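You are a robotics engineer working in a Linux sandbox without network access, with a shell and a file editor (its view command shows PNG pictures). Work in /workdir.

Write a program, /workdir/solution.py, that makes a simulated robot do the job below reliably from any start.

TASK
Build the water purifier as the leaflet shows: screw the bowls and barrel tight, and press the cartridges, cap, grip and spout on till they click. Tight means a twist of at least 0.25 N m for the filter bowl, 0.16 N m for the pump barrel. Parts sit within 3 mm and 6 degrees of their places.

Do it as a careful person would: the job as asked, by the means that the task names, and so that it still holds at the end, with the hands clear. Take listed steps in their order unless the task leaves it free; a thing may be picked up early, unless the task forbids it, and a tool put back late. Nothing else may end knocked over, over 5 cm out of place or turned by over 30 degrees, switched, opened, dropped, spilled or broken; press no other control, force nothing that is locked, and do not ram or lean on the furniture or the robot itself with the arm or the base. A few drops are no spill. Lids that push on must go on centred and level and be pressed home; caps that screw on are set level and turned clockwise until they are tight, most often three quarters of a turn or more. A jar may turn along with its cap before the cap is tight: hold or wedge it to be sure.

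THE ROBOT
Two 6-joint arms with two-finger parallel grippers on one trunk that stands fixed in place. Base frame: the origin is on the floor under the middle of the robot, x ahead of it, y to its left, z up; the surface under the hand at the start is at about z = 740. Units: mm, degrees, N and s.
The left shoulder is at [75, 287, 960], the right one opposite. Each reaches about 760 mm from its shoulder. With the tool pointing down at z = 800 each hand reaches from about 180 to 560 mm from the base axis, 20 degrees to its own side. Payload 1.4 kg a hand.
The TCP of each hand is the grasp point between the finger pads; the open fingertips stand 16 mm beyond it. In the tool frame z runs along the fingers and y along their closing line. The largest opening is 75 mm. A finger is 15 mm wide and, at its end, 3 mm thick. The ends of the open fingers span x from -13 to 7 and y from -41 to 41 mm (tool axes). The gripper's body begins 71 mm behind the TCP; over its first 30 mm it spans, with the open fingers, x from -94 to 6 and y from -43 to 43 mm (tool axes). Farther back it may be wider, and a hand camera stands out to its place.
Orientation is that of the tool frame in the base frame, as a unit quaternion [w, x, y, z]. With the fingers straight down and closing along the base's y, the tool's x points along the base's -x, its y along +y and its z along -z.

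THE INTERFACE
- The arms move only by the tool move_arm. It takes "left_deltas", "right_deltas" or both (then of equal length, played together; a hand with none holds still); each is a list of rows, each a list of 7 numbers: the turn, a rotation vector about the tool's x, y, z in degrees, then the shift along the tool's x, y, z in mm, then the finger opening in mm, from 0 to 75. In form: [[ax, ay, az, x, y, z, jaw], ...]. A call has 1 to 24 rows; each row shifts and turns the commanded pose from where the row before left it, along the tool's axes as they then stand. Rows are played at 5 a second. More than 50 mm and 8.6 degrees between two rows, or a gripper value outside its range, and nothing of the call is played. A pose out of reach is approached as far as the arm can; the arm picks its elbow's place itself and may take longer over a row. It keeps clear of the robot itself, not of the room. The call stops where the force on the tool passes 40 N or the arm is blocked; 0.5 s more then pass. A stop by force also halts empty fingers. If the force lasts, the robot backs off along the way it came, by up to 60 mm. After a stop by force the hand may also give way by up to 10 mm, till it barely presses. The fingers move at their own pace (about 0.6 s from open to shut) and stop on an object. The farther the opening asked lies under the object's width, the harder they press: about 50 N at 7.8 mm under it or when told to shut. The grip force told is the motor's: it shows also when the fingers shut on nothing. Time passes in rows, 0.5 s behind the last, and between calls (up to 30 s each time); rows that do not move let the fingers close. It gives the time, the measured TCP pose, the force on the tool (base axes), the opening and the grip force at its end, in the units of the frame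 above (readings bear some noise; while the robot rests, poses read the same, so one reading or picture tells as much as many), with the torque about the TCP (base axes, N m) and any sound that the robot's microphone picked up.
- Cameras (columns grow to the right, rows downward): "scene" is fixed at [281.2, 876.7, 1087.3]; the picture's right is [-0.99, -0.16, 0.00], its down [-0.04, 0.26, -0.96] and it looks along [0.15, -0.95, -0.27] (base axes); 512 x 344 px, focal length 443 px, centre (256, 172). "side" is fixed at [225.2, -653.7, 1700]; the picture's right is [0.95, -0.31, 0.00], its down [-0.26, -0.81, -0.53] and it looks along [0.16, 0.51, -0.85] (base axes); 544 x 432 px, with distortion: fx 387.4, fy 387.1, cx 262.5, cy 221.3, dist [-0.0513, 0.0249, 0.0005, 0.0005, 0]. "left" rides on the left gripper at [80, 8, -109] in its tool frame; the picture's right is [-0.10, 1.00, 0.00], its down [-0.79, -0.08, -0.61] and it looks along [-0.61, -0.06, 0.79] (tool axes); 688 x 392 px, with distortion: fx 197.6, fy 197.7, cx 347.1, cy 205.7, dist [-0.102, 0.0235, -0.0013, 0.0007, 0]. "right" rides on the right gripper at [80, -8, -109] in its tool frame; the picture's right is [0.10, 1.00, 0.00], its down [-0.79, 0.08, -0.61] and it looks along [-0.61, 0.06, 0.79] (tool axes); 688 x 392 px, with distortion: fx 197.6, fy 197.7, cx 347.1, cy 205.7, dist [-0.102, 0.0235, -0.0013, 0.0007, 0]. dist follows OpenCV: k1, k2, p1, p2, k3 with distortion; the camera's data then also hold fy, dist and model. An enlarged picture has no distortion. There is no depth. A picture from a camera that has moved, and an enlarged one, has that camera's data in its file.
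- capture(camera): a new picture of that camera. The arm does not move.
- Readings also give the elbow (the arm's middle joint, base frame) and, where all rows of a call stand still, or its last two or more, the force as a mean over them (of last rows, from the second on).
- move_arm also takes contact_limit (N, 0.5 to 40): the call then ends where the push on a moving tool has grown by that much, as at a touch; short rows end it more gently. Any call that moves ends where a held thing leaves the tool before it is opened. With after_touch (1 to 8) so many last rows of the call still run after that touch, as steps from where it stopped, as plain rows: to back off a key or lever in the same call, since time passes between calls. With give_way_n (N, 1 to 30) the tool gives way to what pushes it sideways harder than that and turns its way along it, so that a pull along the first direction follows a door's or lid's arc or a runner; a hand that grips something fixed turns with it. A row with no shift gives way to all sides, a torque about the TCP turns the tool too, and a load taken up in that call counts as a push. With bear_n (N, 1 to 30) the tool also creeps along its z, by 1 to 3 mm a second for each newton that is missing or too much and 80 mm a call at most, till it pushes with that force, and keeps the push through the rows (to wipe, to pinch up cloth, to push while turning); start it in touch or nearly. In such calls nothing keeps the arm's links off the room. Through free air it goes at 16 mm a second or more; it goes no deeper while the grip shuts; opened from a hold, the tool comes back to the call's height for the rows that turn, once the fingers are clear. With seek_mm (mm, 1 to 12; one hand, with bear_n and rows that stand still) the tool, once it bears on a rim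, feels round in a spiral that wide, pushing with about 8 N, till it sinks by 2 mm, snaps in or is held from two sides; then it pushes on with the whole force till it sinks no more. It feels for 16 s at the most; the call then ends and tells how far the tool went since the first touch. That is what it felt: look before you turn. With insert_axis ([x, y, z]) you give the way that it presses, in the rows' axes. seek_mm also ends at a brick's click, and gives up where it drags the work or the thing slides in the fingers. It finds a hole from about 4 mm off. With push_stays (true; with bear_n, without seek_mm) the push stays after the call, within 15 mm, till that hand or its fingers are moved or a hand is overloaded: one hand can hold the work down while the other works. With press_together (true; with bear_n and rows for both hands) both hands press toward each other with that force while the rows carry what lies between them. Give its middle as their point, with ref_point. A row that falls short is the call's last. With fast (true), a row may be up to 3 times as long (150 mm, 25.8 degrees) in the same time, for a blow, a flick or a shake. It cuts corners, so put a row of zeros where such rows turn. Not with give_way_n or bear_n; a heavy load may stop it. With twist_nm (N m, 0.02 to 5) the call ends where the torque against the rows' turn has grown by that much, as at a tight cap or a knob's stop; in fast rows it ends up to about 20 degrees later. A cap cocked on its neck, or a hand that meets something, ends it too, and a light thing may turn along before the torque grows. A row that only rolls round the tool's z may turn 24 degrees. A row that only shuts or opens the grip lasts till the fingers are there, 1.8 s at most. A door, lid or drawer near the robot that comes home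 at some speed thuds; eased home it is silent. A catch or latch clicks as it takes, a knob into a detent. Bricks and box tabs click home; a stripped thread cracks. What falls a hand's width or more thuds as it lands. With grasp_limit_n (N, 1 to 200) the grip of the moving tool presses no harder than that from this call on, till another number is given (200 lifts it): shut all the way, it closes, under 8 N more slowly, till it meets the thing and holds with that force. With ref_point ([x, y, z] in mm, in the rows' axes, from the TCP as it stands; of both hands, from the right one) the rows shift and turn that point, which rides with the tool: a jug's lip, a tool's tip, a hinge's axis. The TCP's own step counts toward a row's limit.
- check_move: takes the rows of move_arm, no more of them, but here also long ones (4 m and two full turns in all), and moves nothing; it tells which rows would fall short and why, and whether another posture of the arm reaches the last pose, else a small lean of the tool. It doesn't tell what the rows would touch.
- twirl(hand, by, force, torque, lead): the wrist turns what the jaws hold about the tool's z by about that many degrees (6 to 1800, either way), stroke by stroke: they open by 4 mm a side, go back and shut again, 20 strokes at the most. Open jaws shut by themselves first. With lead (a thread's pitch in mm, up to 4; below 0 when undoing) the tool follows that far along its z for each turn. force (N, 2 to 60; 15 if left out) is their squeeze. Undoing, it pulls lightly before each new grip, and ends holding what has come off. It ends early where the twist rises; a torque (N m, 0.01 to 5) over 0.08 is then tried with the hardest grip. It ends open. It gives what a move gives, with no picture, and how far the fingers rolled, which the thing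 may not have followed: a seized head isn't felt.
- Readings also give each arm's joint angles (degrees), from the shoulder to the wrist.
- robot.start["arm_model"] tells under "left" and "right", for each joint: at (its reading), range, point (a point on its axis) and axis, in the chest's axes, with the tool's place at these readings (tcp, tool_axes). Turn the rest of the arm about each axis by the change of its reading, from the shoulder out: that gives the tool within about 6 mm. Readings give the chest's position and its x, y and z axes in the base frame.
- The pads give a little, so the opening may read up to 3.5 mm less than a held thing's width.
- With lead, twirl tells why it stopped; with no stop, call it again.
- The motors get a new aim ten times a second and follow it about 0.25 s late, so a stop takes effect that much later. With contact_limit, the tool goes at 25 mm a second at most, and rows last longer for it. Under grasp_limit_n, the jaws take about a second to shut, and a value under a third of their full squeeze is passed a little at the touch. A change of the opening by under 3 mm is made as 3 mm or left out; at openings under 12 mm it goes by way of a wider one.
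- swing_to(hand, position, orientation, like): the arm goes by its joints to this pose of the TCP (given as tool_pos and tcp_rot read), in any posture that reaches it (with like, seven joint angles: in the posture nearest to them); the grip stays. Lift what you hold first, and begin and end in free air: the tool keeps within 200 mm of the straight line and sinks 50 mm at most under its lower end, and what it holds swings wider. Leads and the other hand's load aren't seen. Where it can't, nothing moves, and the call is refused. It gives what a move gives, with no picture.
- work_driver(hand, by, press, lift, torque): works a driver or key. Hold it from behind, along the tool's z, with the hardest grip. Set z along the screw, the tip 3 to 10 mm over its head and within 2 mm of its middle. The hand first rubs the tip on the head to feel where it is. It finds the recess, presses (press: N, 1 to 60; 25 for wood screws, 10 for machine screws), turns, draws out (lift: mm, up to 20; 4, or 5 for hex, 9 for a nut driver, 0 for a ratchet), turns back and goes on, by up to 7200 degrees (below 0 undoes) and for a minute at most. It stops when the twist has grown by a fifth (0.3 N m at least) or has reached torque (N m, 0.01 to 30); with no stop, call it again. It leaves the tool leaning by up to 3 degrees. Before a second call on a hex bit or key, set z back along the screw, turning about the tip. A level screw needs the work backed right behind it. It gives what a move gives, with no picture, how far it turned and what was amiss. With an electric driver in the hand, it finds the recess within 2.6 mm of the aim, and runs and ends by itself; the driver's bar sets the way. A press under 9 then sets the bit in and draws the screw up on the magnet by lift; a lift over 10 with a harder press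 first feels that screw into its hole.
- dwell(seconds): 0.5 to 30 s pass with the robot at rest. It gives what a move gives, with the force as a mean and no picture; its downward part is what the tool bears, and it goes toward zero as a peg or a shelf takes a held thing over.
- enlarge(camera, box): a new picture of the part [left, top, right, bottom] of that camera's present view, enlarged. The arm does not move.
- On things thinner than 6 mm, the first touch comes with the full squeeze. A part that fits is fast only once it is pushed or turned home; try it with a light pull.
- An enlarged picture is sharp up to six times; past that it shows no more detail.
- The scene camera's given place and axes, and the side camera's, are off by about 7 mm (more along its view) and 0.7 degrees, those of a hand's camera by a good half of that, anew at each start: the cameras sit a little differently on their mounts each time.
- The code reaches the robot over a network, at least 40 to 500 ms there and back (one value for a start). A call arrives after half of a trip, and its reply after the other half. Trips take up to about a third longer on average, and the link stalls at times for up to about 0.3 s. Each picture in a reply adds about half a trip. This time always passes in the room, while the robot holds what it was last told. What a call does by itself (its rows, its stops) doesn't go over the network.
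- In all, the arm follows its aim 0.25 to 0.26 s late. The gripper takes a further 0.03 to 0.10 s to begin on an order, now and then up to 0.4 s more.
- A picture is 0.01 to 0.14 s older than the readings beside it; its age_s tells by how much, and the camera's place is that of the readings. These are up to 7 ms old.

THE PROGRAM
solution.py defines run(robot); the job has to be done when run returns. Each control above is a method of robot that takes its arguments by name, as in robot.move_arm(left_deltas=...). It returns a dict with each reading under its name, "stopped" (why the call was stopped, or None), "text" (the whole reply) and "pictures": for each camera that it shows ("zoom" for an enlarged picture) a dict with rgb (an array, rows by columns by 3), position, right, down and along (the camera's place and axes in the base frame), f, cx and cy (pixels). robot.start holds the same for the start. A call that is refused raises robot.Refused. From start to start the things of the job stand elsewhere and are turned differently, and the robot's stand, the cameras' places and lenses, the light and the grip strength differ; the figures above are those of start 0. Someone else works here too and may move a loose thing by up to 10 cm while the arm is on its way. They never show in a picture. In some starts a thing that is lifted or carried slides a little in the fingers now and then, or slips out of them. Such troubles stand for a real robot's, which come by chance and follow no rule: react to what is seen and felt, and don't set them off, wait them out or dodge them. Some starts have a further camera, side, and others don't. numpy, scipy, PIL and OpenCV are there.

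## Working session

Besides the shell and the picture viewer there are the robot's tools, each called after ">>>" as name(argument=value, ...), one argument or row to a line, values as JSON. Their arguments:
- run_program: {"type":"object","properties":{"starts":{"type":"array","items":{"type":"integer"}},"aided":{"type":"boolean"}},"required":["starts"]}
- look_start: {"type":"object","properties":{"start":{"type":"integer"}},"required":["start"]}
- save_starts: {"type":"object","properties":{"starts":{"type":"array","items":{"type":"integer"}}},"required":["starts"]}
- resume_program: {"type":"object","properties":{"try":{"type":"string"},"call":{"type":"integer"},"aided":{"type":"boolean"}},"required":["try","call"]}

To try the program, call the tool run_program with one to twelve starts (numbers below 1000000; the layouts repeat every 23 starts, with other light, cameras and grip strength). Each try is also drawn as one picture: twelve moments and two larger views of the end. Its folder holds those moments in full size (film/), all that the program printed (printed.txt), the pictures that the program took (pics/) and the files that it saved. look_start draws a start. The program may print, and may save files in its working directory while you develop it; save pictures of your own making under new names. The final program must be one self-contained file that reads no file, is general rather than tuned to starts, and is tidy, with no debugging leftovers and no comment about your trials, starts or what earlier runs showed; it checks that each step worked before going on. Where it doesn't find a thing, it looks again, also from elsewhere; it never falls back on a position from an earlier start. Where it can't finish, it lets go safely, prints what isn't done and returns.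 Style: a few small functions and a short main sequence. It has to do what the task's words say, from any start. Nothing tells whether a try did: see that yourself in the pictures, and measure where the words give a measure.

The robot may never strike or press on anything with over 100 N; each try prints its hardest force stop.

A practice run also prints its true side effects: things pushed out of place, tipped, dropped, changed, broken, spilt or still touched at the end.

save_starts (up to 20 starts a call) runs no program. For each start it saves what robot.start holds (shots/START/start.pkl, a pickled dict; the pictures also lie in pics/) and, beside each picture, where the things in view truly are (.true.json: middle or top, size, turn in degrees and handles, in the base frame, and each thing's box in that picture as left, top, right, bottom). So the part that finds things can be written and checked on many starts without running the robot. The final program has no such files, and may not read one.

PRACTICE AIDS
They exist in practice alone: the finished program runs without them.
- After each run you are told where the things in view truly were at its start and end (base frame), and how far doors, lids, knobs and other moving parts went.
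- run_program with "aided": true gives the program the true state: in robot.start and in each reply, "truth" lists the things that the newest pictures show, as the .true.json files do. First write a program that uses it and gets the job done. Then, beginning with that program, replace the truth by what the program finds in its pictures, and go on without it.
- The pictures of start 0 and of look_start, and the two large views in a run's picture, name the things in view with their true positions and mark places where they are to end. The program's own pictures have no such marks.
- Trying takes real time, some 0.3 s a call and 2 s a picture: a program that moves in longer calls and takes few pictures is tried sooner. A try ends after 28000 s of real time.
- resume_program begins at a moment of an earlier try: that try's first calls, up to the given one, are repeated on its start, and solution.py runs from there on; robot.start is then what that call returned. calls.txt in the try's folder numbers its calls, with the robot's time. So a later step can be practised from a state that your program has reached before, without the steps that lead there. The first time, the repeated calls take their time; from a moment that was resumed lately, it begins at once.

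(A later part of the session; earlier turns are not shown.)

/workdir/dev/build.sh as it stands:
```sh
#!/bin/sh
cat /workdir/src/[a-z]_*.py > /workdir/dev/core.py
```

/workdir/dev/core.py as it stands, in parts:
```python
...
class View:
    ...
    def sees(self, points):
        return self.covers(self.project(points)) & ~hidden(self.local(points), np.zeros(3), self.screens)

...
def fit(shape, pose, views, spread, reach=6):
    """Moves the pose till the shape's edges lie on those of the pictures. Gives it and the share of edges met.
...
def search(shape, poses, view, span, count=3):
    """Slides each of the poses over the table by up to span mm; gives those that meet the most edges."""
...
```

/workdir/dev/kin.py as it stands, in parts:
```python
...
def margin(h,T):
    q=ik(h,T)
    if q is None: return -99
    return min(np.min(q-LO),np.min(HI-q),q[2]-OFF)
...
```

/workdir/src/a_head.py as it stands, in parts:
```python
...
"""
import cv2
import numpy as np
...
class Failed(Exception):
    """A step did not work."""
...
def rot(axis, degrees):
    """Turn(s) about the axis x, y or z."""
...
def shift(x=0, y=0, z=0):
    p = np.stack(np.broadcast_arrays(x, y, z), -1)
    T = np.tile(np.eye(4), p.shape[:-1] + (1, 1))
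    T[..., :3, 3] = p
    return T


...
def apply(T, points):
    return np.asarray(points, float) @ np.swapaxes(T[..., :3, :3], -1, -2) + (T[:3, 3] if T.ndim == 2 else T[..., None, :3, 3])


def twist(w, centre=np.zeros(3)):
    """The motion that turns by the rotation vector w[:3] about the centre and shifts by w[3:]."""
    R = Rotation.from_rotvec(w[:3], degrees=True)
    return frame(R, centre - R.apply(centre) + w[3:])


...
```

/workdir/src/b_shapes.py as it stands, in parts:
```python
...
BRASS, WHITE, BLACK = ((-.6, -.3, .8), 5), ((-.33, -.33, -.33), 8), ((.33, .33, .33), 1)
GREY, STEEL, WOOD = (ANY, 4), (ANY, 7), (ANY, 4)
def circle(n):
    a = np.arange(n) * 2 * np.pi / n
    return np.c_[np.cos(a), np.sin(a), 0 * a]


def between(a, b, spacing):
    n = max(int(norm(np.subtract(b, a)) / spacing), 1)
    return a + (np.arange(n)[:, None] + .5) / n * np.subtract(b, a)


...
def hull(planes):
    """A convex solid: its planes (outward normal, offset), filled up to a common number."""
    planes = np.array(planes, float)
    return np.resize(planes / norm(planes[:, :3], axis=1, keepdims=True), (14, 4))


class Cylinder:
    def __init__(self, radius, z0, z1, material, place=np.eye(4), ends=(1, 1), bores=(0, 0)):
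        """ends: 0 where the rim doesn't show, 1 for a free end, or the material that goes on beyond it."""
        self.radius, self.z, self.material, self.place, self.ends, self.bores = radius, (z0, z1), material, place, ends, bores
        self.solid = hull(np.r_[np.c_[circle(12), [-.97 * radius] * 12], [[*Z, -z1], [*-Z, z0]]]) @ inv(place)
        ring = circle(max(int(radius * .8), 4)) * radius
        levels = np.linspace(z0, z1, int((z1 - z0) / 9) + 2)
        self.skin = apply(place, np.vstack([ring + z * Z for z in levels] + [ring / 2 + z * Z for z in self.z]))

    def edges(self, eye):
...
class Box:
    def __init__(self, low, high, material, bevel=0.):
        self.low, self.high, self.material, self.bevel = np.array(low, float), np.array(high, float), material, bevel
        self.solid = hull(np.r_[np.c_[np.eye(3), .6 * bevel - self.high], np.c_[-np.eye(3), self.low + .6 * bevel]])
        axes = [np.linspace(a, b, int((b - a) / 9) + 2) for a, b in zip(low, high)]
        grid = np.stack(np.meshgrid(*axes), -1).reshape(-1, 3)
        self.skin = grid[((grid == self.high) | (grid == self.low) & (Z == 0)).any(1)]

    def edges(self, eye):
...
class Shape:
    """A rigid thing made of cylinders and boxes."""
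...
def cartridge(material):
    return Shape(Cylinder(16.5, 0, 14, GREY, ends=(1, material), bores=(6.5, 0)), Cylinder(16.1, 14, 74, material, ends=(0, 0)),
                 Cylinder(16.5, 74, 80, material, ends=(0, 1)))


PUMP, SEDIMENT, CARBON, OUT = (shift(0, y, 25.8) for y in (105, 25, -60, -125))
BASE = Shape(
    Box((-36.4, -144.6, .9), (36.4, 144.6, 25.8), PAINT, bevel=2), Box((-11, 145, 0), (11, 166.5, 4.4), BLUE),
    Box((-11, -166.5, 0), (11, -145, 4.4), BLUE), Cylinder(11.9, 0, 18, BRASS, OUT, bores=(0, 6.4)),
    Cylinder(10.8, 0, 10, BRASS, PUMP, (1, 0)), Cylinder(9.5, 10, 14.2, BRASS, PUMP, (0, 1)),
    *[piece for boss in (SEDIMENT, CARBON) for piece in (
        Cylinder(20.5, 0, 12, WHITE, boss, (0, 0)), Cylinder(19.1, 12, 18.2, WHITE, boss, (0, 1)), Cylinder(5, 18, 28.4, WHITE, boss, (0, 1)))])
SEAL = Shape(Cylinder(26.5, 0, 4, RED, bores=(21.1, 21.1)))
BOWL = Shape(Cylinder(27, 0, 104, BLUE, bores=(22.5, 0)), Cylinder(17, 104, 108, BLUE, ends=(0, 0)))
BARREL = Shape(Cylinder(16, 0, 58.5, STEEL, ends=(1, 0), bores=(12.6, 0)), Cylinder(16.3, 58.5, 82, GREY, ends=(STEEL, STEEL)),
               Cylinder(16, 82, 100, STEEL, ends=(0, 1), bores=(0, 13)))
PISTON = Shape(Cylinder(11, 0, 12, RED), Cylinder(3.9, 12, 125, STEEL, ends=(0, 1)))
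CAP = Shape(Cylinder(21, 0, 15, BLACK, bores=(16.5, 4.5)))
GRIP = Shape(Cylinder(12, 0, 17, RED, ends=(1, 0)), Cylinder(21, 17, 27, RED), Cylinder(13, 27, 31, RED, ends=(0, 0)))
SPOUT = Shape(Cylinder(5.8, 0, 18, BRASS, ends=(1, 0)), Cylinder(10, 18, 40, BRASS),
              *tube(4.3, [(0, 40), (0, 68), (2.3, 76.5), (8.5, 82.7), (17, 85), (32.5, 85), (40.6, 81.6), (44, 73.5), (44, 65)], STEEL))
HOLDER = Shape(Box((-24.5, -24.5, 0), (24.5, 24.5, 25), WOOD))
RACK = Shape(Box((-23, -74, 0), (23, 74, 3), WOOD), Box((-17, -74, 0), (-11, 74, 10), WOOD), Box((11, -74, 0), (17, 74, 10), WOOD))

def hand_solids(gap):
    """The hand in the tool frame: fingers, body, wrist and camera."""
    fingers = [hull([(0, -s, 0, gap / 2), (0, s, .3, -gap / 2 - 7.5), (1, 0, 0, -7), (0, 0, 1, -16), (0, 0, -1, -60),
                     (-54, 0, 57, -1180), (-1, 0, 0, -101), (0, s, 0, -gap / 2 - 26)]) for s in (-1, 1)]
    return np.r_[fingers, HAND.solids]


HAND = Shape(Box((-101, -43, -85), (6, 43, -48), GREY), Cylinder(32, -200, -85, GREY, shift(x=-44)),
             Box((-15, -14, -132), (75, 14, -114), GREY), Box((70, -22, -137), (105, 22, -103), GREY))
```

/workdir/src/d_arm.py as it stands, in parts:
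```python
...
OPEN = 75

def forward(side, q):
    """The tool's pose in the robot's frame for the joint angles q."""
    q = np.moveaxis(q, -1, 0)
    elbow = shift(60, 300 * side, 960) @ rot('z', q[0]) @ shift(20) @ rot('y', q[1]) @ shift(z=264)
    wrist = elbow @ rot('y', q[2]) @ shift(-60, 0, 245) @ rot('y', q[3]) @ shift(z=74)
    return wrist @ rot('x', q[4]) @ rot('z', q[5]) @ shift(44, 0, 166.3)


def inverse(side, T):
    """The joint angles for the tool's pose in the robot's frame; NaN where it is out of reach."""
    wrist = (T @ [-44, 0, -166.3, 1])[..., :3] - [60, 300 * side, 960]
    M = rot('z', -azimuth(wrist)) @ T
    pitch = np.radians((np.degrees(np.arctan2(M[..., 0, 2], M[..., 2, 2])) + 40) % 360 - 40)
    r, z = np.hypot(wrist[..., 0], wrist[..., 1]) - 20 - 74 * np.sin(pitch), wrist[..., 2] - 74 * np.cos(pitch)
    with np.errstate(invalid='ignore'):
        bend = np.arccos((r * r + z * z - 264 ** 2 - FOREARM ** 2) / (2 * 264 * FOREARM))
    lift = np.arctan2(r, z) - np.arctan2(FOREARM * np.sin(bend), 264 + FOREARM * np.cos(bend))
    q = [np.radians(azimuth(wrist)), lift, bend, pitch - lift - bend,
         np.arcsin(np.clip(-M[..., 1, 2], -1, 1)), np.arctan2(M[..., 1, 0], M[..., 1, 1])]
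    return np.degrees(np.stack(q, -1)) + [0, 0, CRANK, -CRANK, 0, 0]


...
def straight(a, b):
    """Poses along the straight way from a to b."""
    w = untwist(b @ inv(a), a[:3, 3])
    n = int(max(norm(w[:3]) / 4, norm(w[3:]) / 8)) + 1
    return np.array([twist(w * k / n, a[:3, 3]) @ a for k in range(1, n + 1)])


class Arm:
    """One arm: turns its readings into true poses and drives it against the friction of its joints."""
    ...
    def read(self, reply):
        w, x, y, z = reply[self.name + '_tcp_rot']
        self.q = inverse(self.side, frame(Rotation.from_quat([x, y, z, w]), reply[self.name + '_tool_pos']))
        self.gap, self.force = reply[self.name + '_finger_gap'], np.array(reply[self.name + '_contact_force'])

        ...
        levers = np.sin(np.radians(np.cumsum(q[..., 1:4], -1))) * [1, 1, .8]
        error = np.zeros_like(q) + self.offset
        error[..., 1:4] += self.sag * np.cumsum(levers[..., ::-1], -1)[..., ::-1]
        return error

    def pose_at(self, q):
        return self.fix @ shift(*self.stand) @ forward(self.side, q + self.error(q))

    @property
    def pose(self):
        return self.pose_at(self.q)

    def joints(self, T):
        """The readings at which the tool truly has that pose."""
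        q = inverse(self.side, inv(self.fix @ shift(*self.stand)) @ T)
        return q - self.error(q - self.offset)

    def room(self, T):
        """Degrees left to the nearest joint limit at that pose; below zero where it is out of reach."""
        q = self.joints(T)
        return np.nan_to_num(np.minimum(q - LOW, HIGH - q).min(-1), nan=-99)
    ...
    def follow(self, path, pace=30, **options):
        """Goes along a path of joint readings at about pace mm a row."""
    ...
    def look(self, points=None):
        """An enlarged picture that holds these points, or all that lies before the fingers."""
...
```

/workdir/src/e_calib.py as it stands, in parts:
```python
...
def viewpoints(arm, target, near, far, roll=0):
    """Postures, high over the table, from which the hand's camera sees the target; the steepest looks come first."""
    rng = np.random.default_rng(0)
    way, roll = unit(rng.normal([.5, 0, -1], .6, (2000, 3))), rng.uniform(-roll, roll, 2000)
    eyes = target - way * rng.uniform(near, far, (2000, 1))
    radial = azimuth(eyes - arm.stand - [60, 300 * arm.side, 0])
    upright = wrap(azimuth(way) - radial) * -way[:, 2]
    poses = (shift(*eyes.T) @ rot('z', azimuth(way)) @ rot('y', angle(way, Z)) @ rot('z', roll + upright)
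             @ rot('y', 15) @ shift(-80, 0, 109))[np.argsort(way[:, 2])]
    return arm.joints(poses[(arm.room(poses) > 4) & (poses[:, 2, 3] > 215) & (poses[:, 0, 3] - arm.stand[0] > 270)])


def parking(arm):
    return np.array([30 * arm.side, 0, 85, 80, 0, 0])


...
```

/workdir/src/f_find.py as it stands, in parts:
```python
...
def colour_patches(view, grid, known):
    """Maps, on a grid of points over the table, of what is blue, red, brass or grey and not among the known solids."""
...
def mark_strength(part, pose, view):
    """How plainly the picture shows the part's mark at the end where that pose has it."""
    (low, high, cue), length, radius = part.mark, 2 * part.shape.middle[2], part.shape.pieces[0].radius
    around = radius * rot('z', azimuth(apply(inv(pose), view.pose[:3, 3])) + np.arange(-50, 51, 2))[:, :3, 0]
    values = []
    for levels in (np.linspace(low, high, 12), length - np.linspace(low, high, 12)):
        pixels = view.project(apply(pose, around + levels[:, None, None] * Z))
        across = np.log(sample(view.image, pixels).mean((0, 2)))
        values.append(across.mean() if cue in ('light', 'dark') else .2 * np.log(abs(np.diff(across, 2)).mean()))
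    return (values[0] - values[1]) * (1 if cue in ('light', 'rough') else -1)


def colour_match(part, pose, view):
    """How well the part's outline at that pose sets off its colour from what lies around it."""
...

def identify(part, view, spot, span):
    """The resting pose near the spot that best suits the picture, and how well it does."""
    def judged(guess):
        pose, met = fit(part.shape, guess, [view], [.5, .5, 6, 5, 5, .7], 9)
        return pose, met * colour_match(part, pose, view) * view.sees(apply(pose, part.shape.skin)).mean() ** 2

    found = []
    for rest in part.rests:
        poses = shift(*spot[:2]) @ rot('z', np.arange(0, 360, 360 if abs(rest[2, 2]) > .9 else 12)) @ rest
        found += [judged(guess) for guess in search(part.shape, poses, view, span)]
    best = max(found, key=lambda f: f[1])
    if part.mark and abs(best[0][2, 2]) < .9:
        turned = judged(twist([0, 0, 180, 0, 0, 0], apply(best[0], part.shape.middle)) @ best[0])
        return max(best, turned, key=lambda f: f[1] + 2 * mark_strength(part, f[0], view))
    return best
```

```bash
cd /workdir; python3 - <<'E'
s=open('src/f_find.py').read()
s=s.replace('''    """How plainly the picture shows the part's mark at the end where that pose has it."""
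    (low, high, cue), length''','''    """How plainly, from 0 to 1, the picture shows the part's mark at the end where that pose has it."""
    (low, high, cue, contrast), length''')
s=s.replace('''if cue in ('light', 'dark') else .2 * np.log(abs(np.diff(across, 2)).mean()))
    return (values[0] - values[1]) * (1 if cue in ('light', 'rough') else -1)''','''if cue == 'light' else .2 * np.log(abs(np.diff(across, 2)).mean()))
    return np.clip((values[0] - values[1]) / contrast, .1, 1)''')
a=s.index('def identify')
s=s[:a]+'''def judged(part, guess, view):
    """The resting pose next to the guess that best suits the picture, and how well it does, from 0 to 1."""
    pose, met = fit(part.shape, guess, [view], [.4, .4, 6, 5, 5, 1.5], 9)
    score = met * colour_match(part, pose, view) * view.sees(apply(pose, part.shape.skin)).mean() ** 2
    return pose, score * (mark_strength(part, pose, view) if part.mark else 1)


def identify(part, view, spot):
    """The best of all resting poses near the spot."""
    found = []
    for rest in part.rests:
        upright = abs(rest[2, 2]) > .9
        poses = shift(*spot[:2]) @ rot('z', np.arange(0, 360, 360 if upright else 12)) @ rest
        for guess in search(part.shape, poses, view, 40):
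            found.append(judged(part, guess, view))
            if part.mark and not upright:
                found.append(judged(part, twist([0, 0, 180, 0, 0, 0], apply(found[-1][0], part.shape.middle)) @ found[-1][0], view))
    return max(found, key=lambda f: f[1])


def sightings(bench, arm, centre, wanted):
    """Looks closely at each patch round the centre that has a wanted part's colour; gives (score, name, pose) for each."""
    grid = centre + np.stack(np.meshgrid(*[np.arange(-260, 261, 2.)] * 2, [15]), -1)[:, :, 0]
    inside = (grid[..., 0] - arm.stand[0] > 200) & (bench.distance(grid) < 760)
    view, found = arm.look(apply(arm.pose @ arm.mount, [(-1.1, -.8, 1), (1.1, .3, 1)])), []
    for colour, patches in colour_patches(view, grid, bench.solids()).items():
        kinds, patches = {part.name: part for part in wanted if part.colour == colour}, patches * inside
        while kinds and patches.max() > .55:
            spot = grid.reshape(-1, 3)[patches.argmax()]
            patches[norm(grid - spot, axis=-1) < 55] = 0
            close = arm.look(spot + [(-70, -70, 0), (-70, 70, 0), (70, -70, 0), (70, 70, 0), (0, 0, 115)])
            found += [(score, name, pose) for name, part in kinds.items() for pose, score in [identify(part, close, spot)]]
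    return found


def assign(bench, found, least):
    """Gives the missing parts the best sightings that no other part has taken."""
    for score, name, pose in sorted(found, key=lambda f: -f[0]):
        part = next((part for part in bench.missing() if part.name == name), None)
        if part and score > least:
            others = [other.middle for other in bench.parts if other.pose is not None]
            if all(norm(apply(pose, part.shape.middle) - middle) > 32 for middle in others):
                part.pose = pose


def survey(bench, hint=None):
    """Looks over the table, from one place after another, till no part is missing."""
    stand, found = bench.arms[0].stand * [1, 1, 0], []
    spots = [stand + (x, y * side, 0) for side in (1, -1) for x, y in ((600, 90), (600, 370), (340, 330), (330, 60))]
    if hint is not None:
        spots = [hint * [1, 1, 0]] + sorted(spots, key=lambda spot: norm(spot - hint))
    for choice in (0, 5, 20):
        for spot in spots:
            arm = bench.arms[int(spot[1] < stand[1])]
            postures = viewpoints(arm, spot, 330, 420, 2 * choice)
            travel(bench, arm, arm.pose_at(postures[choice % len(postures)]))
            found += sightings(bench, arm, spot, bench.missing())
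            assign(bench, found, .5)
            if not bench.missing():
                return
        assign(bench, found, .27)
        if not bench.missing():
            return
    raise Failed('not to be found: ' + ', '.join(part.name for part in bench.missing()))


'''
open('src/g_find.py','w').write(s)
import os;os.remove('src/f_find.py')
s=open('src/d_arm.py').read()
a=s.index('def forward');b=s.index('def inverse')
s=s[:a]+'''def links(side, q):
    """The poses of elbow, wrist and tool in the robot's frame for the joint angles q."""
    q = np.moveaxis(q, -1, 0)
    elbow = shift(60, 300 * side, 960) @ rot('z', q[0]) @ shift(20) @ rot('y', q[1]) @ shift(z=264) @ rot('y', q[2])
    wrist = elbow @ shift(-60, 0, 245) @ rot('y', q[3]) @ shift(z=74)
    return elbow, wrist, wrist @ rot('x', q[4]) @ rot('z', q[5]) @ shift(44, 0, 166.3)


def forward(side, q):
    return links(side, q)[2]


'''+s[b:]
open('src/d_arm.py','w').write(s)
s=open('src/b_shapes.py').read()
a=s.index('def hand_solids')
s=s[:a]+'''def hand_solids(gap):
    """The hand in the tool frame: fingers, body, wrist and camera."""
    fingers = [hull([(0, -s, 0, gap / 2), (0, s, .3, -gap / 2 - 7.5), (1, 0, 0, -7), (0, 0, 1, -16), (0, 0, -1, -60),
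                     (-54, 0, 57, -1180), (-1, 0, 0, -101), (0, s, 0, -gap / 2 - 26)]) for s in (-1, 1)]
    return np.r_[fingers, HAND.solids]


def finger_points(gap):
    outline = [(7, 0, -48), (7, 0, 16), (-3, 0, 16), (-60, 0, -38), (-101, 0, -48), (-40, 0, -48), (-10, 0, 0)]
    points = np.vstack([outline] + [between(a, b, 8) for a, b in zip(outline, outline[1:])])
    thickness = np.interp(points[:, 2:], [-50, -10, 16], [26, 7, 2.7])
    return np.vstack([points + side * Y * (gap / 2 + share * thickness) for side in (-1, 1) for share in (0, 1)])


HAND = Shape(Box((-101, -43, -85), (6, 43, -48), GREY), Cylinder(32, -200, -85, GREY, shift(x=-44)),
             Box((-15, -14, -132), (75, 14, -114), GREY), Box((70, -22, -137), (105, 22, -103), GREY))
HAND_POINTS = HAND.skin[np.unique(HAND.skin // 17, axis=0, return_index=True)[1]]
HAND_POINTS = HAND.skin[ConvexHull(HAND.skin).vertices]


'''
s=s.replace('''HAND_POINTS = HAND.skin[np.unique(HAND.skin // 17, axis=0, return_index=True)[1]]
HAND_POINTS = HAND.skin[ConvexHull(HAND.skin).vertices]
''','''HAND_POINTS = np.vstack([piece.points(16) for piece in HAND.pieces])
''')
s=s.replace('''        ring = circle(max(int(radius * .8), 4)) * radius
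        levels = np.linspace(z0, z1, int((z1 - z0) / 9) + 2)
        self.skin = apply(place, np.vstack([ring + z * Z for z in levels] + [ring / 2 + z * Z for z in self.z]))
''','''        self.skin = self.points(8)

    def points(self, spacing):
        ring = circle(4 * int(1.5 * self.radius / spacing + 1)) * self.radius
        levels = np.linspace(*self.z, int(np.ptp(self.z) / spacing) + 2)
        return apply(self.place, np.vstack([ring + z * Z for z in levels] + [ring[::2] / 2 + z * Z for z in self.z]))
''')
s=s.replace('''        axes = [np.linspace(a, b, int((b - a) / 9) + 2) for a, b in zip(low, high)]
        grid = np.stack(np.meshgrid(*axes), -1).reshape(-1, 3)
        self.skin = grid[((grid == self.high) | (grid == self.low) & (Z == 0)).any(1)]
''','''        self.skin = self.points(16)

    def points(self, spacing):
        axes = [np.linspace(a, b, int((b - a) / spacing) + 2) for a, b in zip(self.low, self.high)]
        grid = np.stack(np.meshgrid(*axes), -1).reshape(-1, 3)
        return grid[((grid == self.high) | (grid == self.low) & (Z == 0)).any(1)]
''')
open('src/b_shapes.py','w').write(s)
E
cat > src/c_parts.py <<'E'
# ---------------------------------------------------------------- the parts

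TILTS, SPINS = np.arange(-135, 136, 10), np.arange(0, 360, 12)


def lying(height, slope=0, spin=0):
    return shift(z=height) @ rot('y', 90 + slope) @ rot('z', spin)


def within(points, solids, margin=0):
    """Whether any of the points (of each set) is inside one of the solids."""
    depths = points @ solids[..., :3].reshape(-1, 3).T + solids[..., 3].ravel()
    return (depths.reshape(*points.shape[:-1], len(solids), -1).max(-1) < margin).any((-1, -2))


class Part:
    """A loose part, where it is (pose) and where it belongs (seat).

    rests: how it may rest on the table. holds: where to grip it (height, width, depth between the fingers).
    mark: a stretch of its length, and by how much that is lighter or rougher than the same stretch at its other end.
    fill: the share of its outline that has its colour. entry: how far over its seat it first meets it.
    """

    def __init__(self, name, shape, colour, seat, entry, rests, holds, mark=None, fill=1., keyed=False):
        self.name, self.shape, self.colour, self.seat, self.entry = name, shape, colour, seat, entry
        self.mark, self.fill, self.keyed, self.pose, self.fitted = mark, fill, keyed, None, False
        self.rests = [shift(*-apply(rest, shape.middle)[:2]) @ rest for rest in rests]
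        height, self.widths, depth = np.transpose(holds)
        self.grasps = (shift(z=height[:, None, None]) @ rot('z', SPINS) @ rot('y', 180 - TILTS[:, None])
                       @ shift(1, 0, -depth[:, None, None]))
        self.clear = np.array([[~within(apply(inv(row), shape.skin), hand_solids(width + 4)) for row in rows]
                               for rows, width in zip(self.grasps, self.widths)])

    @property
    def middle(self):
        return apply(self.pose, self.shape.middle)


def purifier_parts():
    """The parts in the order of the leaflet."""
    upright, bosses = np.eye(4), (SEDIMENT, CARBON)
    return [*(Part('seal', SEAL, 'red', boss, 18, [shift(z=10), upright], [(2, 53, 12)], fill=.35) for boss in bosses),
            *(Part(f'{name} cartridge', cartridge(material), 'grey', boss @ shift(z=18.2), 10, [lying(16.5), upright],
                   [(h, 32.5, 6) for h in (66, 50, 25)], (5, 13, cue, contrast))
              for name, material, boss, cue, contrast in (('sediment', WHITE, SEDIMENT, 'rough', -.42), ('carbon', BLACK, CARBON, 'light', .4))),
            *(Part('bowl', BOWL, 'blue', boss @ shift(z=4), 94, [lying(27), upright], [(h, 54, 2) for h in (88, 60, 30)],
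                   (76, 98, 'rough', .25)) for boss in bosses),
            Part('barrel', BARREL, 'grey', PUMP, 14, [lying(16.2), upright], [(h, 32.5, 6) for h in (85, 70, 30)], (62, 78, 'light', -.17)),
            Part('piston', PISTON, 'red', PUMP @ shift(z=14.2), 86, [shift(z=4), lying(11, 3.4)], [(112, 7.8, 6)], fill=.12),
            Part('cap', CAP, 'grey', PUMP @ shift(z=90), 50, [upright], [(9, 42, 11)]),
            Part('grip', GRIP, 'red', PUMP @ shift(z=125), 14, [upright], [(22, 42, 6)]),
            Part('spout', SPOUT, 'brass', OUT @ rot('z', -90), 18, [lying(10, 0, -83), lying(10, 0, 83)], [(29, 20, 9), (74, 8.6, 4)],
                 fill=.4, keyed=True)]


E
cat > src/f_bench.py <<'E'
# ---------------------------------------------------------------- free ways

class Relief:
    """The heights of all that stands on the table, grown sideways by several margins."""
    MARGINS, CORNER, CELL = np.array([2, 6, 10, 16]), np.array([-600, -900]), 2

    def __init__(self, things):
        heights = np.zeros((900, 520), np.float32)
        for points in sorted((apply(pose, piece.skin) for shape, pose in things for piece in shape.pieces), key=lambda p: p[:, 2].max()):
            cv2.fillConvexPoly(heights, cv2.convexHull(self.cells(points)), points[:, 2].max())
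        self.heights = np.array([cv2.dilate(heights, cv2.getStructuringElement(cv2.MORPH_ELLIPSE, (m + 1, m + 1))) for m in self.MARGINS])

    def cells(self, points):
        return np.clip(np.int32((points[..., :2] - self.CORNER) / self.CELL + .5), 0, [519, 899]).astype(np.int32)

    def clearance(self, points):
        """About how far each set of points keeps from everything, up to the widest margin."""
        x, y = np.moveaxis(self.cells(points), -1, 0)
        over = [(points[..., 2] - heights[y, x]).min(-1) for heights in self.heights]
        return np.min([over[0], *np.maximum(over[1:], self.MARGINS[:-1, None]), 0 * over[0] + self.MARGINS[-1]], 0)


class Bench:
    """The two arms and all that is known to be on the table."""

    def __init__(self, robot):
        self.arms, self.parts = [Arm(robot, 'left'), Arm(robot, 'right')], purifier_parts()
        self.fixtures = [(BASE, np.eye(4))]

    def missing(self):
        return [part for part in self.parts if part.pose is None and part not in [arm.part for arm in self.arms]]

    def things(self, but=None):
        return self.fixtures + [(part.shape, part.pose) for part in self.parts if part.pose is not None and part is not but]

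    def solids(self, but=None):
        return np.vstack([shape.solids @ inv(pose) for shape, pose in self.things(but)])

    def relief(self, but=None, more=()):
        return Relief([*self.things(but), *more, (PLINTH, shift(*self.arms[0].stand[:2]))])

    def distance(self, points):
        """How far the points are from the nearer shoulder."""
        return np.min([norm(points[..., :2] - arm.shoulder[:2], axis=-1) for arm in self.arms], 0)


PLINTH = Shape(Box((-100, -420, 0), (175, 420, 50), GREY))
FOREARM_POINTS = Cylinder(42, 120, 265, GREY, shift(x=-60)).points(24)
WRIST_POINTS = Cylinder(36, -105, 36, GREY, rot('y', 90)).points(24)


def clearances(arm, relief, poses, gap):
    """How far the fingers, and the rest of the arm, keep from everything at these poses of the tool."""
    elbow, wrist, tool = links(arm.side, arm.joints(poses))
    rest = np.hstack([apply(poses, HAND_POINTS), apply(poses @ inv(tool) @ elbow, FOREARM_POINTS),
                      apply(poses @ inv(tool) @ wrist, WRIST_POINTS)])
    return relief.clearance(apply(poses, finger_points(gap))), relief.clearance(rest)


def travel(bench, arm, goal):
    """Takes the hand up, across by the joints and down to the goal, clear of everything; the other arm makes way."""
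    other = bench.arms[arm.side > 0]
    if other.part is None and abs(other.q - parking(other)).max() > 10 and abs(arm.q - parking(arm)).max() < 10:
        travel(bench, other, other.pose_at(parking(other)))
    arm.fix = np.eye(4)
    relief, here = bench.relief(), arm.pose

    def free(stops):
        poses = arm.pose_at(np.vstack([np.linspace(a, b, 24) for a, b in zip(stops, stops[1:])]))
        gaps = [*clearances(arm, relief, poses, arm.jaw), *([relief.clearance(apply(poses @ arm.hold, arm.part.shape.skin))] if arm.part else [])]
        return np.min(gaps) > 15

    lifts = [[shift(z=z) @ T for z in range(0, 241, 30) if z == 0 or arm.room(shift(z=z) @ T) > 0] for T in (here, goal)]
    for via in ([], [parking(arm)], [parking(arm) * [0, 1, 1, 0, 0, 0]]):
        for a, b in sorted(itertools.product(*lifts), key=lambda ends: ends[0][2, 3] + ends[1][2, 3]):
            stops = [arm.joints(a), *via, arm.joints(b)]
            if free(stops):
                across = [np.linspace(p, q, 24) for p, q in zip(stops, stops[1:])]
                return checked(arm, arm.follow([arm.joints(straight(here, a)), *across, arm.joints(straight(b, goal))], 30))
    raise Failed(f'the {arm.name} arm has no free way')


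def checked(arm, reply):
    if reply['stopped']:
        raise Failed(f'the {arm.name} arm was stopped: {reply["stopped"]}')
    return reply


E
cat > src/h_plan.py <<'E'
# ---------------------------------------------------------------- planning the grasps

HOVER, SLACK = 50, 16


def opening(width):
    return min(width + SLACK, OPEN)


def grasp_costs(arm, relief, part, pose, lift=HOVER, motion=np.eye(4)):
    """What each grasp of the part at that pose costs; infinite where the arm can't do it."""
    tools, costs = motion @ pose @ part.grasps, np.full(part.clear.shape, np.inf)
    for hold, width in enumerate(part.widths):
        able = part.clear[hold] & (tools[hold, ..., 2, 2] < -.1) & (abs(tools[hold, ..., 2, 1]) < .5)
        room = np.minimum(arm.room(tools[hold][able]), arm.room(shift(z=lift) @ tools[hold][able]))
        able[able], room = room > 2, room[room > 2]
        if able.any():
            fingers, rest = clearances(arm, relief, tools[hold][able], opening(width))
            cost = 1 + 3 / room + 3 / np.maximum(fingers, 1) + 8 / np.maximum(rest, 1) + 4 * tools[hold][able][:, 2, 1] ** 2
            costs[hold][able] = np.where((fingers >= 2) & (rest >= 6), cost, np.inf)
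    return costs


def seat_costs(arm, relief, part):
    """The costs of the grasps for fitting the part: a slanting hand, high on the part, sees and reaches best."""
    costs = grasp_costs(arm, relief, part, part.seat, part.entry + 12)
    slant = np.where((TILTS > 10) & (TILTS < 70), ((TILTS - 40) / 22) ** 2, np.inf)[:, None]
    return costs + slant + (part.grasps[..., 2, 3].max() - part.grasps[..., 2, 3]) / 30


def any_spin(part, costs):
    """A round part may be turned about its axis as one likes."""
    return costs if part.keyed else costs.min(-1, keepdims=True) + 0 * SPINS


def resting_places(bench, relief, part, count=50):
    """Free places on the table, within easy reach, to set the part down on."""
    rng, places = np.random.default_rng(len(bench.things())), []
    for _ in range(2000):
        rest = part.rests[rng.integers(len(part.rests))]
        pose = shift(*bench.arms[0].stand[:2] + rng.uniform([290, -420], [500, 420])) @ rot('z', rng.uniform(0, 360) * (rest[2, 2] < .9)) @ rest
        footprint = apply(pose, part.shape.skin) * [1, 1, 0]
        if len(places) < count and abs(apply(pose, part.shape.skin)[:, 2].min()) < 2 and relief.clearance(footprint[None] + 17 * Z)[0] >= 16:
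            places.append(pose)
    return places


def plan(bench, part, relief):
    """The cheapest way to the part's seat by way of resting places.

    Gives, for each arm and grasp, the cost of the rest of the way, and the pose to set the part down at (None: its seat).
    """
    onward = np.array([any_spin(part, seat_costs(arm, relief, part)) for arm in bench.arms])
    places = resting_places(bench, relief, part)
    costs = np.array([[grasp_costs(arm, relief, part, pose) for arm in bench.arms] for pose in places])
    choice = np.full(onward.shape, -1)
    for _ in range(3):
        from_there = (costs + onward).reshape(len(places), -1).min(1)
        by_way = any_spin(part, costs) + from_there[:, None, None, None, None]
        better = by_way.min(0) < onward
        onward, choice = np.where(better, by_way.min(0), onward), np.where(better, by_way.argmin(0), choice)
    return onward, choice, places


E
sed -i 's/^import cv2$/import itertools\n\nimport cv2/' src/a_head.py
python3 - <<'E'
s=open('/workdir/src/d_arm.py').read()
s=s.replace('''    def joints(self, T):''','''    @property
    def shoulder(self):
        return self.stand + [60, 300 * self.side, 960]

    def joints(self, T):''')
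open('/workdir/src/d_arm.py','w').write(s)
s=open('/workdir/src/e_calib.py').read()
s=s.replace("eyes - arm.stand - [60, 300 * arm.side, 0]","eyes - arm.shoulder")
open('/workdir/src/e_calib.py','w').write(s)
E
sh dev/build.sh
cat >> dev/dbg.py <<'E'

def true_bench(s,flip=0):
    import json,glob
    class R: start=pickle.load(open('/workdir/shots/0/start.pkl','rb'))
    B=Bench(R);seen={}
    for f in glob.glob(f'/workdir/shots/{s}/pics/*.true.json'):
        d=json.load(open(f)); d=d if isinstance(d,list) else d.get('things',d)
        for t in d: seen[(t['name'],tuple(t['centre']))]=t
    pis=[t for t in seen.values() if 'piston' in t['name']][0]['centre'];base=np.array([pis[0]-48,pis[1]-240,740.])
    for a in B.arms: a.stand=-base
    for t in seen.values():
        p=[p for p in B.parts if p.pose is None and p.name in(t['name'],t['name'].split()[-1])][0];c=t['centre']-base
        p.pose=shift(*c[:2])@rot('z',0 if t['tilt']<45 else t['yaw']+(-90 if p.keyed else 180*flip))@p.rests[0]
        if p.name=='piston': B.fixtures+=[(HOLDER,shift(*c[:2])),(Shape(Box((-19.5,-19.5,0),(19.5,19.5,20),WOOD)),shift(c[0]+75,c[1]-70))]
    B.fixtures.append((RACK,shift(*((B.parts[0].middle+B.parts[1].middle)/2)[:2])))
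    return B
E
cat > dev/t_plan.py <<'E'
import sys; sys.path.insert(0,'/workdir/dev')
from dbg import *
from multiprocessing import Pool
def one(s):
    B=true_bench(s,int(sys.argv[1]));out=[]
    for k,p in enumerate(B.parts):
        later=B.relief(p,[(q.shape,q.seat) for q in B.parts[:k]]);now=B.relief(p)
        onward,choice,places=plan(B,p,later);r=''
        for rel in (later,now):
            c=np.array([grasp_costs(a,rel,p,p.pose) for a in B.arms])+onward;i=np.unravel_index(c.argmin(),c.shape)
            if np.isfinite(c[i]): r+='%s%d%s:%.0f'%('LR'[i[0]],TILTS[i[2]],'' if choice[i]<0 else 'u' if places[choice[i]][2,2]>.9 else 'l',c[i]);break
            r+='!'
        out.append(p.name[:3]+' '+r)
    return '%d '%s+', '.join(out)
if __name__=='__main__':
    t=time.time();print('\n'.join(Pool(2).map(one,range(15))),time.time()-t)
E
python3 dev/t_plan.py 0
```

```text
0 sea !!, sea !!, sed R-55u:8, car L125l:10, bow R65:7, bow R55:5, bar L75u:8, pis L45:4, cap !!, gri L35:4, spo !!
1 sea !!, sea !!, sed R95l:9, car R-45u:8, bow L115l:8, bow !R125l:9, bar L105l:10, pis L35:4, cap L15:6, gri L35:4, spo !!
2 sea !!, sea !!, sed !!, car L105l:10, bow !!, bow R95l:8, bar L75u:8, pis L45:4, cap !!, gri !!, spo !!
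3 sea !!, sea !!, sed !!, car !!, bow L55:4, bow R75u:8, bar !L-65u:8, pis L35:4, cap L15:6, gri L35:4, spo !!
4 sea !!, sea !!, sed R95l:10, car R95l:10, bow R-55u:8, bow !!, bar !!, pis L35:4, cap !L15:6, gri L35:4, spo !!
5 sea !!, sea !!, sed R115l:10, car R65:6, bow R-65u:7, bow R65:6, bar !!, pis L45:4, cap !!, gri L35:4, spo !!
6 sea !!, sea !!, sed R-95l:9, car !!, bow L125l:8, bow R95l:8, bar !!, pis L35:4, cap L15:6, gri L45:5, spo !!
7 sea !!, sea !!, sed R-45u:8, car R-95l:9, bow !L125l:10, bow !!, bar !!, pis L45:4, cap !!, gri L35:4, spo !!
8 sea !!, sea !!, sed !!, car R95l:9, bow R-45u:8, bow !!, bar L75u:8, pis L45:4, cap !!, gri L45:4, spo !!
9 sea !!, sea !!, sed R95l:9, car R125l:10, bow R125l:8, bow R-65u:8, bar L-65u:8, pis L45:4, cap !!, gri L35:4, spo !!
10 sea !!, sea !!, sed R-95l:10, car !!, bow !!, bow R65:7, bar R125l:12, pis L45:4, cap !!, gri L45:4, spo !!
11 sea !!, sea !!, sed !!, car R65:5, bow R-65u:8, bow R-55u:7, bar R-55u:9, pis L45:4, cap !!, gri R45:4, spo !!
12 sea !!, sea !!, sed !!, car !!, bow R85l:8, bow R-55u:7, bar R-65u:8, pis L45:4, cap !!, gri R45:4, spo !!
13 sea !!, sea !!, sed !!, car R115l:10, bow !!, bow R-55u:7, bar L65:6, pis L45:4, cap !!, gri !!, spo !!
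14 sea !!, sea !!, sed R-55u:8, car R135l:10, bow R-55u:7, bow R65:5, bar L135l:10, pis L45:4, cap !!, gri L35:4, spo !! 111.83516001701355
```

```bash
cd /workdir; python3 - <<'E'
s=open('src/c_parts.py').read()
s=s.replace('''        height, self.widths, depth = np.transpose(holds)
        self.grasps = (shift(z=height[:, None, None]) @ rot('z', SPINS) @ rot('y', 180 - TILTS[:, None])
                       @ shift(1, 0, -depth[:, None, None]))
''','''        self.heights, self.widths, depths = np.transpose(holds)
        self.grasps = (shift(z=self.heights[:, None, None]) @ rot('z', SPINS) @ rot('y', 180 - TILTS[:, None])
                       @ shift(2.8 - .3 * depths, 0, -depths)[:, None, None])
''')
s=s.replace("[(9, 42, 11)]","[(10, 42, 12)]").replace("[(h, 54, 2) for h in (88, 60, 30)]","[(88, 54, 2), (88, 54, 9), (55, 54, 8), (18, 54, 9)]")
s=s.replace("[(h, 32.5, 6) for h in (66, 50, 25)]","[(66, 32.5, 6), (66, 32.5, 10), (40, 32.5, 8), (14, 32.5, 10)]").replace("[(h, 32.5, 6) for h in (85, 70, 30)]","[(85, 32.5, 6), (85, 32.5, 10), (50, 32.5, 8), (14, 32.5, 10)]")
s=s.replace("Part('seal', SEAL, 'red', boss, 18,","Part('seal', SEAL, 'red', boss @ shift(z=6), 12,")
open('src/c_parts.py','w').write(s)
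s=open('src/h_plan.py').read()
a=s.index('def grasp_costs');b=s.index('def seat_costs')
s=s[:a]+'''def turned(part, pose, hold, askew):
    """The part's pose once the fingers, shutting askew, have turned it about the place of their hold."""
    return twist([0, 0, askew, 0, 0, 0], apply(pose, part.heights[hold] * Z)) @ pose


def grasp_costs(arm, relief, part, pose, lift=HOVER, askew=0):
    """What each grasp of the part at that pose costs; infinite where the arm can't do it."""
    costs = np.full(part.clear.shape, np.inf)
    for hold, width in enumerate(part.widths):
        after = turned(part, pose, hold, askew)
        tools = after @ part.grasps[hold]
        able = part.clear[hold] & (tools[..., 2, 2] < -.1) & (abs(tools[..., 2, 1]) < .6)
        able[able] = np.minimum(arm.room(tools[able]), arm.room(shift(z=lift) @ tools[able])) > 2
        if askew and able.any():
            able[able] = ~within(apply(inv(tools[able]) @ pose, part.shape.skin), hand_solids(OPEN), 2.5)
            able &= relief.clearance(apply(after, part.shape.skin) + 3 * Z) > 0
        if able.any():
            fingers, rest = clearances(arm, relief, tools[able], OPEN if askew else opening(width))
            cost = 3 / arm.room(tools[able]) + 3 / np.maximum(fingers, 1) + 8 / np.maximum(rest, 1) + 4 * tools[able][:, 2, 1] ** 2
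            costs[hold][able] = np.where((fingers >= 2) & (rest >= 6), 1 + cost + abs(askew) / 12, np.inf)
    return costs


'''+s[b:]
open('src/h_plan.py','w').write(s)
s=open('dev/t_plan.py').read()
s=s.replace("""c=np.array([grasp_costs(a,rel,p,p.pose) for a in B.arms])+onward;i=np.unravel_index(c.argmin(),c.shape)
            if np.isfinite(c[i]): r+='%s%d%s:%.0f'%('LR'[i[0]],TILTS[i[2]],'' if choice[i]<0 else 'u' if places[choice[i]][2,2]>.9 else 'l',c[i]);break""",
"""M=[0,15,-15,30,-30,45,-45] if p.pose[2,2]<.5 else [0]
            c=np.array([[grasp_costs(a,rel,p,p.pose,askew=m) for a in B.arms] for m in M])+onward;j=np.unravel_index(c.argmin(),c.shape);i=j[1:]
            if np.isfinite(c[j]): r+='%s%d%s%s:%.0f'%('LR'[i[0]],TILTS[i[2]],'' if choice[i]<0 else 'u' if places[choice[i]][2,2]>.9 else 'l','~%d'%M[j[0]] if j[0] else '',c[j]);break""")
s=s.replace("enumerate(B.parts):","enumerate(B.parts[:-1]):")
open('dev/t_plan.py','w').write(s)
E
sh dev/build.sh; export OMP_NUM_THREADS=1 OPENBLAS_NUM_THREADS=1; python3 dev/t_plan.py 0
```

```text
multiprocessing.pool.RemoteTraceback: 
"""
Traceback (most recent call last):
  File "/workdir/dev/t_plan.py", line 11, in one
    c=np.array([[grasp_costs(a,rel,p,p.pose,askew=m) for a in B.arms] for m in M])+onward;j=np.unravel_index(c.argmin(),c.shape);i=j[1:]
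                 ~~~~~~~~~~~^^^^^^^^^^^^^^^^^^^^^^^^
  File "/workdir/dev/core.py", line 902, in grasp_costs
    able &= relief.clearance(apply(after, part.shape.skin) + 3 * Z) > 0
            ~~~~~~~~~~~~~~~~^^^^^^^^^^^^^^^^^^^^^^^^^^^^^^^^^^^^^^^
  File "/workdir/dev/core.py", line 695, in clearance
    return np.min([over[0], *np.maximum(over[1:], self.MARGINS[:-1, None]), 0 * over[0] + self.MARGINS[-1]], 0)
           ~~~~~~^^^^^^^^^^^^^^^^^^^^^^^^^^^^^^^^^^^^^^^^^^^^^^^^^^^^^^^^^^^^^^^^^^^^^^^^^^^^^^^^^^^^^^^^^^^^^^
ValueError: setting an array element with a sequence. The requested array has an inhomogeneous shape after 1 dimensions. The detected shape was (5,) + inhomogeneous part.
"""

The above exception was the direct cause of the following exception:

Traceback (most recent call last):
  File "/workdir/dev/t_plan.py", line 17, in <module>
    t=time.time();print('\n'.join(Pool(2).map(one,range(15))),time.time()-t)
                                  ~~~~~~~~~~~^^^^^^^^^^^^^^^
ValueError: setting an array element with a sequence. The requested array has an inhomogeneous shape after 1 dimensions. The detected shape was (5,) + inhomogeneous part.
```

```bash
cd /workdir; python3 - <<'E'
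s=open('src/f_bench.py').read()
a=s.index("        over = [(points");b=s.index("class Bench")
s=s[:a]+'''        over = (points[..., 2] - self.heights[:, y, x]).min(-1).T
        return np.maximum(over, [-np.inf, *self.MARGINS[:-1]]).min(-1).clip(max=self.MARGINS[-1])


'''+s[b:]
open('src/f_bench.py','w').write(s)
E
sed -i 's/footprint\[None\] + 17 \* Z)\[0\]/footprint + 17 * Z)/' src/h_plan.py; sh dev/build.sh; wc -l dev/core.py; export OMP_NUM_THREADS=1 OPENBLAS_NUM_THREADS=1; python3 dev/t_plan.py 0 2>&1 | tail -20
```

```text
950 dev/core.py
0 sea R15:6, sea R15:6, sed R65:7, car L125l:9, bow R65:6, bow R55:4, bar L75u:8, pis L35:4, cap L35:4, gri L35:4
1 sea !!, sea !!, sed R95l:9, car R65~15:6, bow L125l:8, bow R115l:9, bar L95l:9, pis L35:4, cap L35:4, gri L35:4
2 sea !!, sea !!, sed R65:6, car R65:8, bow !R85l:10, bow R95l:8, bar L65:6, pis L45:4, cap L35:4, gri !!
3 sea !!, sea !!, sed L-55u:9, car R-95l:10, bow L55:4, bow R65~15:7, bar L-55u~-15:9, pis L35:4, cap L35:4, gri L35:4
4 sea !!, sea !!, sed R115l:9, car R115l:9, bow R-55u:7, bow R65:6, bar !L125l:10, pis L35:4, cap R-25u:10, gri L35:4
5 sea R15:6, sea R15:7, sed R115l:9, car R65:6, bow R-65u:7, bow R55:4, bar R115l:11, pis L35:4, cap L35:4, gri L35:4
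6 sea !!, sea !!, sed R-95l:9, car R135l~30:13, bow L125l:8, bow R115l:8, bar !!, pis L35:4, cap L35:4, gri L45:5
7 sea R15:6, sea R15:6, sed R-55u:7, car R-95l:9, bow L125l:9, bow R-115l:8, bar L135l~45:13, pis L35:4, cap L35:4, gri L35:4
8 sea R15:6, sea R15:6, sed !!, car R95l:9, bow R-45u:7, bow L65~-15:9, bar L65:7, pis L35:4, cap L35:4, gri L45:4
9 sea R15:6, sea R15:6, sed R95l:9, car R125l:9, bow R115l:8, bow R-65u:7, bar R65:6, pis L35:4, cap L35:5, gri L35:4
10 sea R15:6, sea R15:6, sed R-95l:10, car !!, bow !!, bow R65:6, bar R125l:10, pis L45:4, cap R35:4, gri L45:4
11 sea R15:6, sea R15:6, sed !!, car R65:5, bow R-65u:8, bow R65~15:6, bar !R-55u:7, pis L45:4, cap R35:4, gri R45:4
12 sea R15:6, sea R15:6, sed R-45u~-45:11, car !!, bow R85l:8, bow R-55u:7, bar R-65u:8, pis L45:4, cap R35:4, gri R35:4
13 sea R15:6, sea R15:6, sed R-55u~-15:9, car R105l:9, bow R-95l:9, bow R-45u:7, bar L65:5, pis L45:4, cap R45:6, gri !!
14 sea R15:6, sea R15:6, sed R-55u:7, car R135l:9, bow R-55u:7, bow R65:5, bar L135l:10, pis L35:4, cap L35:4, gri L35:4 200.47642469406128
```

```bash
cd /workdir; python3 - <<'E'
s=open('src/b_shapes.py').read()
s=s.replace("Box((70, -22, -137), (105, 22, -103), GREY))","Cylinder(14.5, -21, 21, GREY, shift(87.3, 0, -118.5) @ rot('x', 90)))")
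s=s.replace("HAND_POINTS = np.vstack([piece.points(16) for piece in HAND.pieces])","HAND_POINTS = np.vstack([piece.points(spacing) for piece, spacing in zip(HAND.pieces, (18, 20, 18, 9))])")
open('src/b_shapes.py','w').write(s)
s=open('src/c_parts.py').read()
s=s.replace("TILTS, SPINS = np.arange(-135, 136, 10), np.arange(0, 360, 12)","TILTS, SPINS = np.r_[-145:50:10, 50, 54, 58, 65:130:10, 130:146:5], np.arange(0, 360, 9)")
s=s.replace("[(88, 54, 2), (88, 54, 9), (55, 54, 8), (18, 54, 9)]","[(88, 54, 2), (90, 54, 12), (55, 54, 7), (14, 54, 12)]")
s=s.replace("[(66, 32.5, 6), (66, 32.5, 10), (40, 32.5, 8), (14, 32.5, 10)]","[(66, 32.5, 6), (68, 32.5, 12), (40, 32.5, 8), (12, 32.5, 12)]").replace("[(85, 32.5, 6), (85, 32.5, 10), (50, 32.5, 8), (14, 32.5, 10)]","[(85, 32.5, 6), (88, 32.5, 12), (50, 32.5, 8), (12, 32.5, 12)]")
s=s.replace("[(22, 42, 6)]","[(22, 42, 6), (24, 42, 12)]").replace("boss @ shift(z=6), 12,","boss @ shift(z=8), 10,").replace("[(29, 20, 9), (74, 8.6, 4)]","[(29, 20, 9), (29, 20, 12), (74, 8.6, 4)]")
s=s.replace("self.heights, self.widths, depths = np.transpose(holds)","self.heights, self.widths, self.depths = np.transpose(holds)").replace("shift(2.8 - .3 * depths, 0, -depths)","shift(2.8 - .3 * self.depths, 0, -self.depths)")
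open('src/c_parts.py','w').write(s)
s=open('src/h_plan.py').read()
a=s.index('HOVER, SLACK');b=s.index('def turned')
s=s[:a]+'HOVER = 50\n\n\n'+s[b:]
a=s.index('def grasp_costs');b=s.index('def seat_costs')
s=s[:a]+'''def grasp_costs(arm, relief, part, pose, lift=HOVER, askew=0, slack=14, roll=.2):
    """What each grasp of the part at that pose costs; infinite where the arm can't do it.

    slack: how much wider than the part the fingers open. roll: how far their closing line may slope.
    """
    costs = np.full(part.clear.shape, np.inf)
    for hold, width in enumerate(part.widths):
        after, gap = turned(part, pose, hold, askew), min(width + slack, OPEN)
        tools = after @ part.grasps[hold]
        able = part.clear[hold] & (tools[..., 2, 2] < -.1) & (abs(tools[..., 2, 1]) < roll)
        able[able] = np.minimum(arm.room(tools[able]), arm.room(shift(z=lift) @ tools[able])) > 1
        if askew and able.any():
            able[able] = ~within(apply(inv(tools[able]) @ pose, part.shape.skin), hand_solids(gap), 2.5)
            able &= relief.clearance(apply(after, part.shape.skin) + 3 * Z) > 0
        if able.any():
            fingers, rest = clearances(arm, relief, tools[able], gap)
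            cost = 3 / arm.room(tools[able]) + 8 / (fingers + 3).clip(.1) + 10 / rest.clip(.1) + 4 * tools[able][:, 2, 1] ** 2
            costs[hold][able] = np.where((fingers > -2) & (rest > 3), cost + part.depths[hold] / 8 + abs(askew) / 10 + 14 / slack, np.inf)
    return costs


'''+s[b:]
open('src/h_plan.py','w').write(s)
s=open('dev/t_plan.py').read()
s=s.replace("M=[0,15,-15,30,-30,45,-45] if p.pose[2,2]<.5 else [0]","M=[(0,14),(0,7)]+([(m,99) for m in(20,-20,35,-35,50,-50)] if p.pose[2,2]<.5 else [])").replace("askew=m) for a in B.arms] for m in M","askew=m,slack=sl,roll=.85) for a in B.arms] for m,sl in M").replace("'~%d'%M[j[0]] if j[0] else ''","('~%d/%d'%M[j[0]] if j[0] else '')+('r%d'%y if (y:=np.degrees(np.arcsin(abs((p.pose@p.grasps[i[1:]])[2,1]))))>15 else '')")
open('dev/t_plan.py','w').write(s)
E
sh dev/build.sh; export OMP_NUM_THREADS=1 OPENBLAS_NUM_THREADS=1; python3 dev/t_plan.py 0 2>&1 | tail -20
```

```text
0 sea R35:9, sea R35:9, sed R58~-20/99:10, car L130l:15, bow R65:9, bow R58:6, bar L65:10, pis L35:6, cap L35:8, gri L35:6
1 sea R35:9, sea R35:9, sed L-115l:14, car R58~20/99:9, bow L125l:11, bow R130l~20/99:14, bar L95l:15, pis L35:6, cap L35:8, gri L35:6
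2 sea R35:9, sea R35:9, sed R65:9, car R65~-35/99:12, bow R85lr26:16, bow R95l:11, bar L58~20/99:9, pis L45:6, cap L35:8, gri !!
3 sea L25:9, sea L45:9, sed L-55u:14, car R65~-35/99:12, bow L58:6, bow R65~20/99:8, bar L-55u~-20/99:14, pis L35:6, cap L35:8, gri L45:6
4 sea R35:9, sea R35:9, sed R95l:15, car R95l:15, bow R-55u:10, bow R58~20/99:8, bar L130l~-20/99:18, pis L35:6, cap L50:9, gri L35:7
5 sea R35:9, sea R35:9, sed R125l:15, car R65:8, bow R-65u:10, bow R58:7, bar R135l:16, pis L35:6, cap L35:8, gri L35:6
6 sea R35:9, sea R45:9, sed L65~20/99:13, car R140l~35/99:19, bow L130l:12, bow R105l:11, bar L125l~-20/99:18, pis L35:6, cap L35:8, gri L50:7
7 sea R35:9, sea R35:9, sed R58~20/99:9, car R65~-20/99:13, bow L130l:13, bow R-115lr18:13, bar L-45u~-35/99:18, pis L35:6, cap L35:8, gri L35:6
8 sea R35:9, sea R35:9, sed !!, car R95l:15, bow R-55u:11, bow L65~-20/99r27:13, bar L65:10, pis L35:6, cap L35:8, gri L45:6
9 sea R35:9, sea R35:9, sed R95l:14, car R125l:15, bow R125l:11, bow R-65u:11, bar R65:9, pis L35:6, cap L35:8, gri L35:6
10 sea R35:9, sea R35:9, sed R-55u:15, car R-85lr26:19, bow R140l~-20/99r18:15, bow R65~-20/99:9, bar L135l:16, pis L45:6, cap R35:8, gri L45:6
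11 sea R35:9, sea R35:9, sed R-65l~0/7r36:26, car R58:8, bow R-65u:11, bow R65~20/99:8, bar L-45u:14, pis L45:6, cap R35:8, gri R45:6
12 sea R35:9, sea R25:9, sed R65~-20/99:12, car R-35u~-35/99:17, bow R95l:11, bow R-55u:10, bar R65~-20/99:13, pis L45:6, cap R35:8, gri R35:6
13 sea R35:9, sea R35:9, sed R-55u~-20/99:14, car R115l:15, bow R115lr18:14, bow R-45u:10, bar L65:8, pis L45:6, cap R50:9, gri R54:9
14 sea R35:9, sea R35:9, sed R-45u:13, car R-95l:15, bow R-55u:10, bow R65:7, bar L135l:15, pis L35:6, cap L35:8, gri L35:6 253.70083951950073
```

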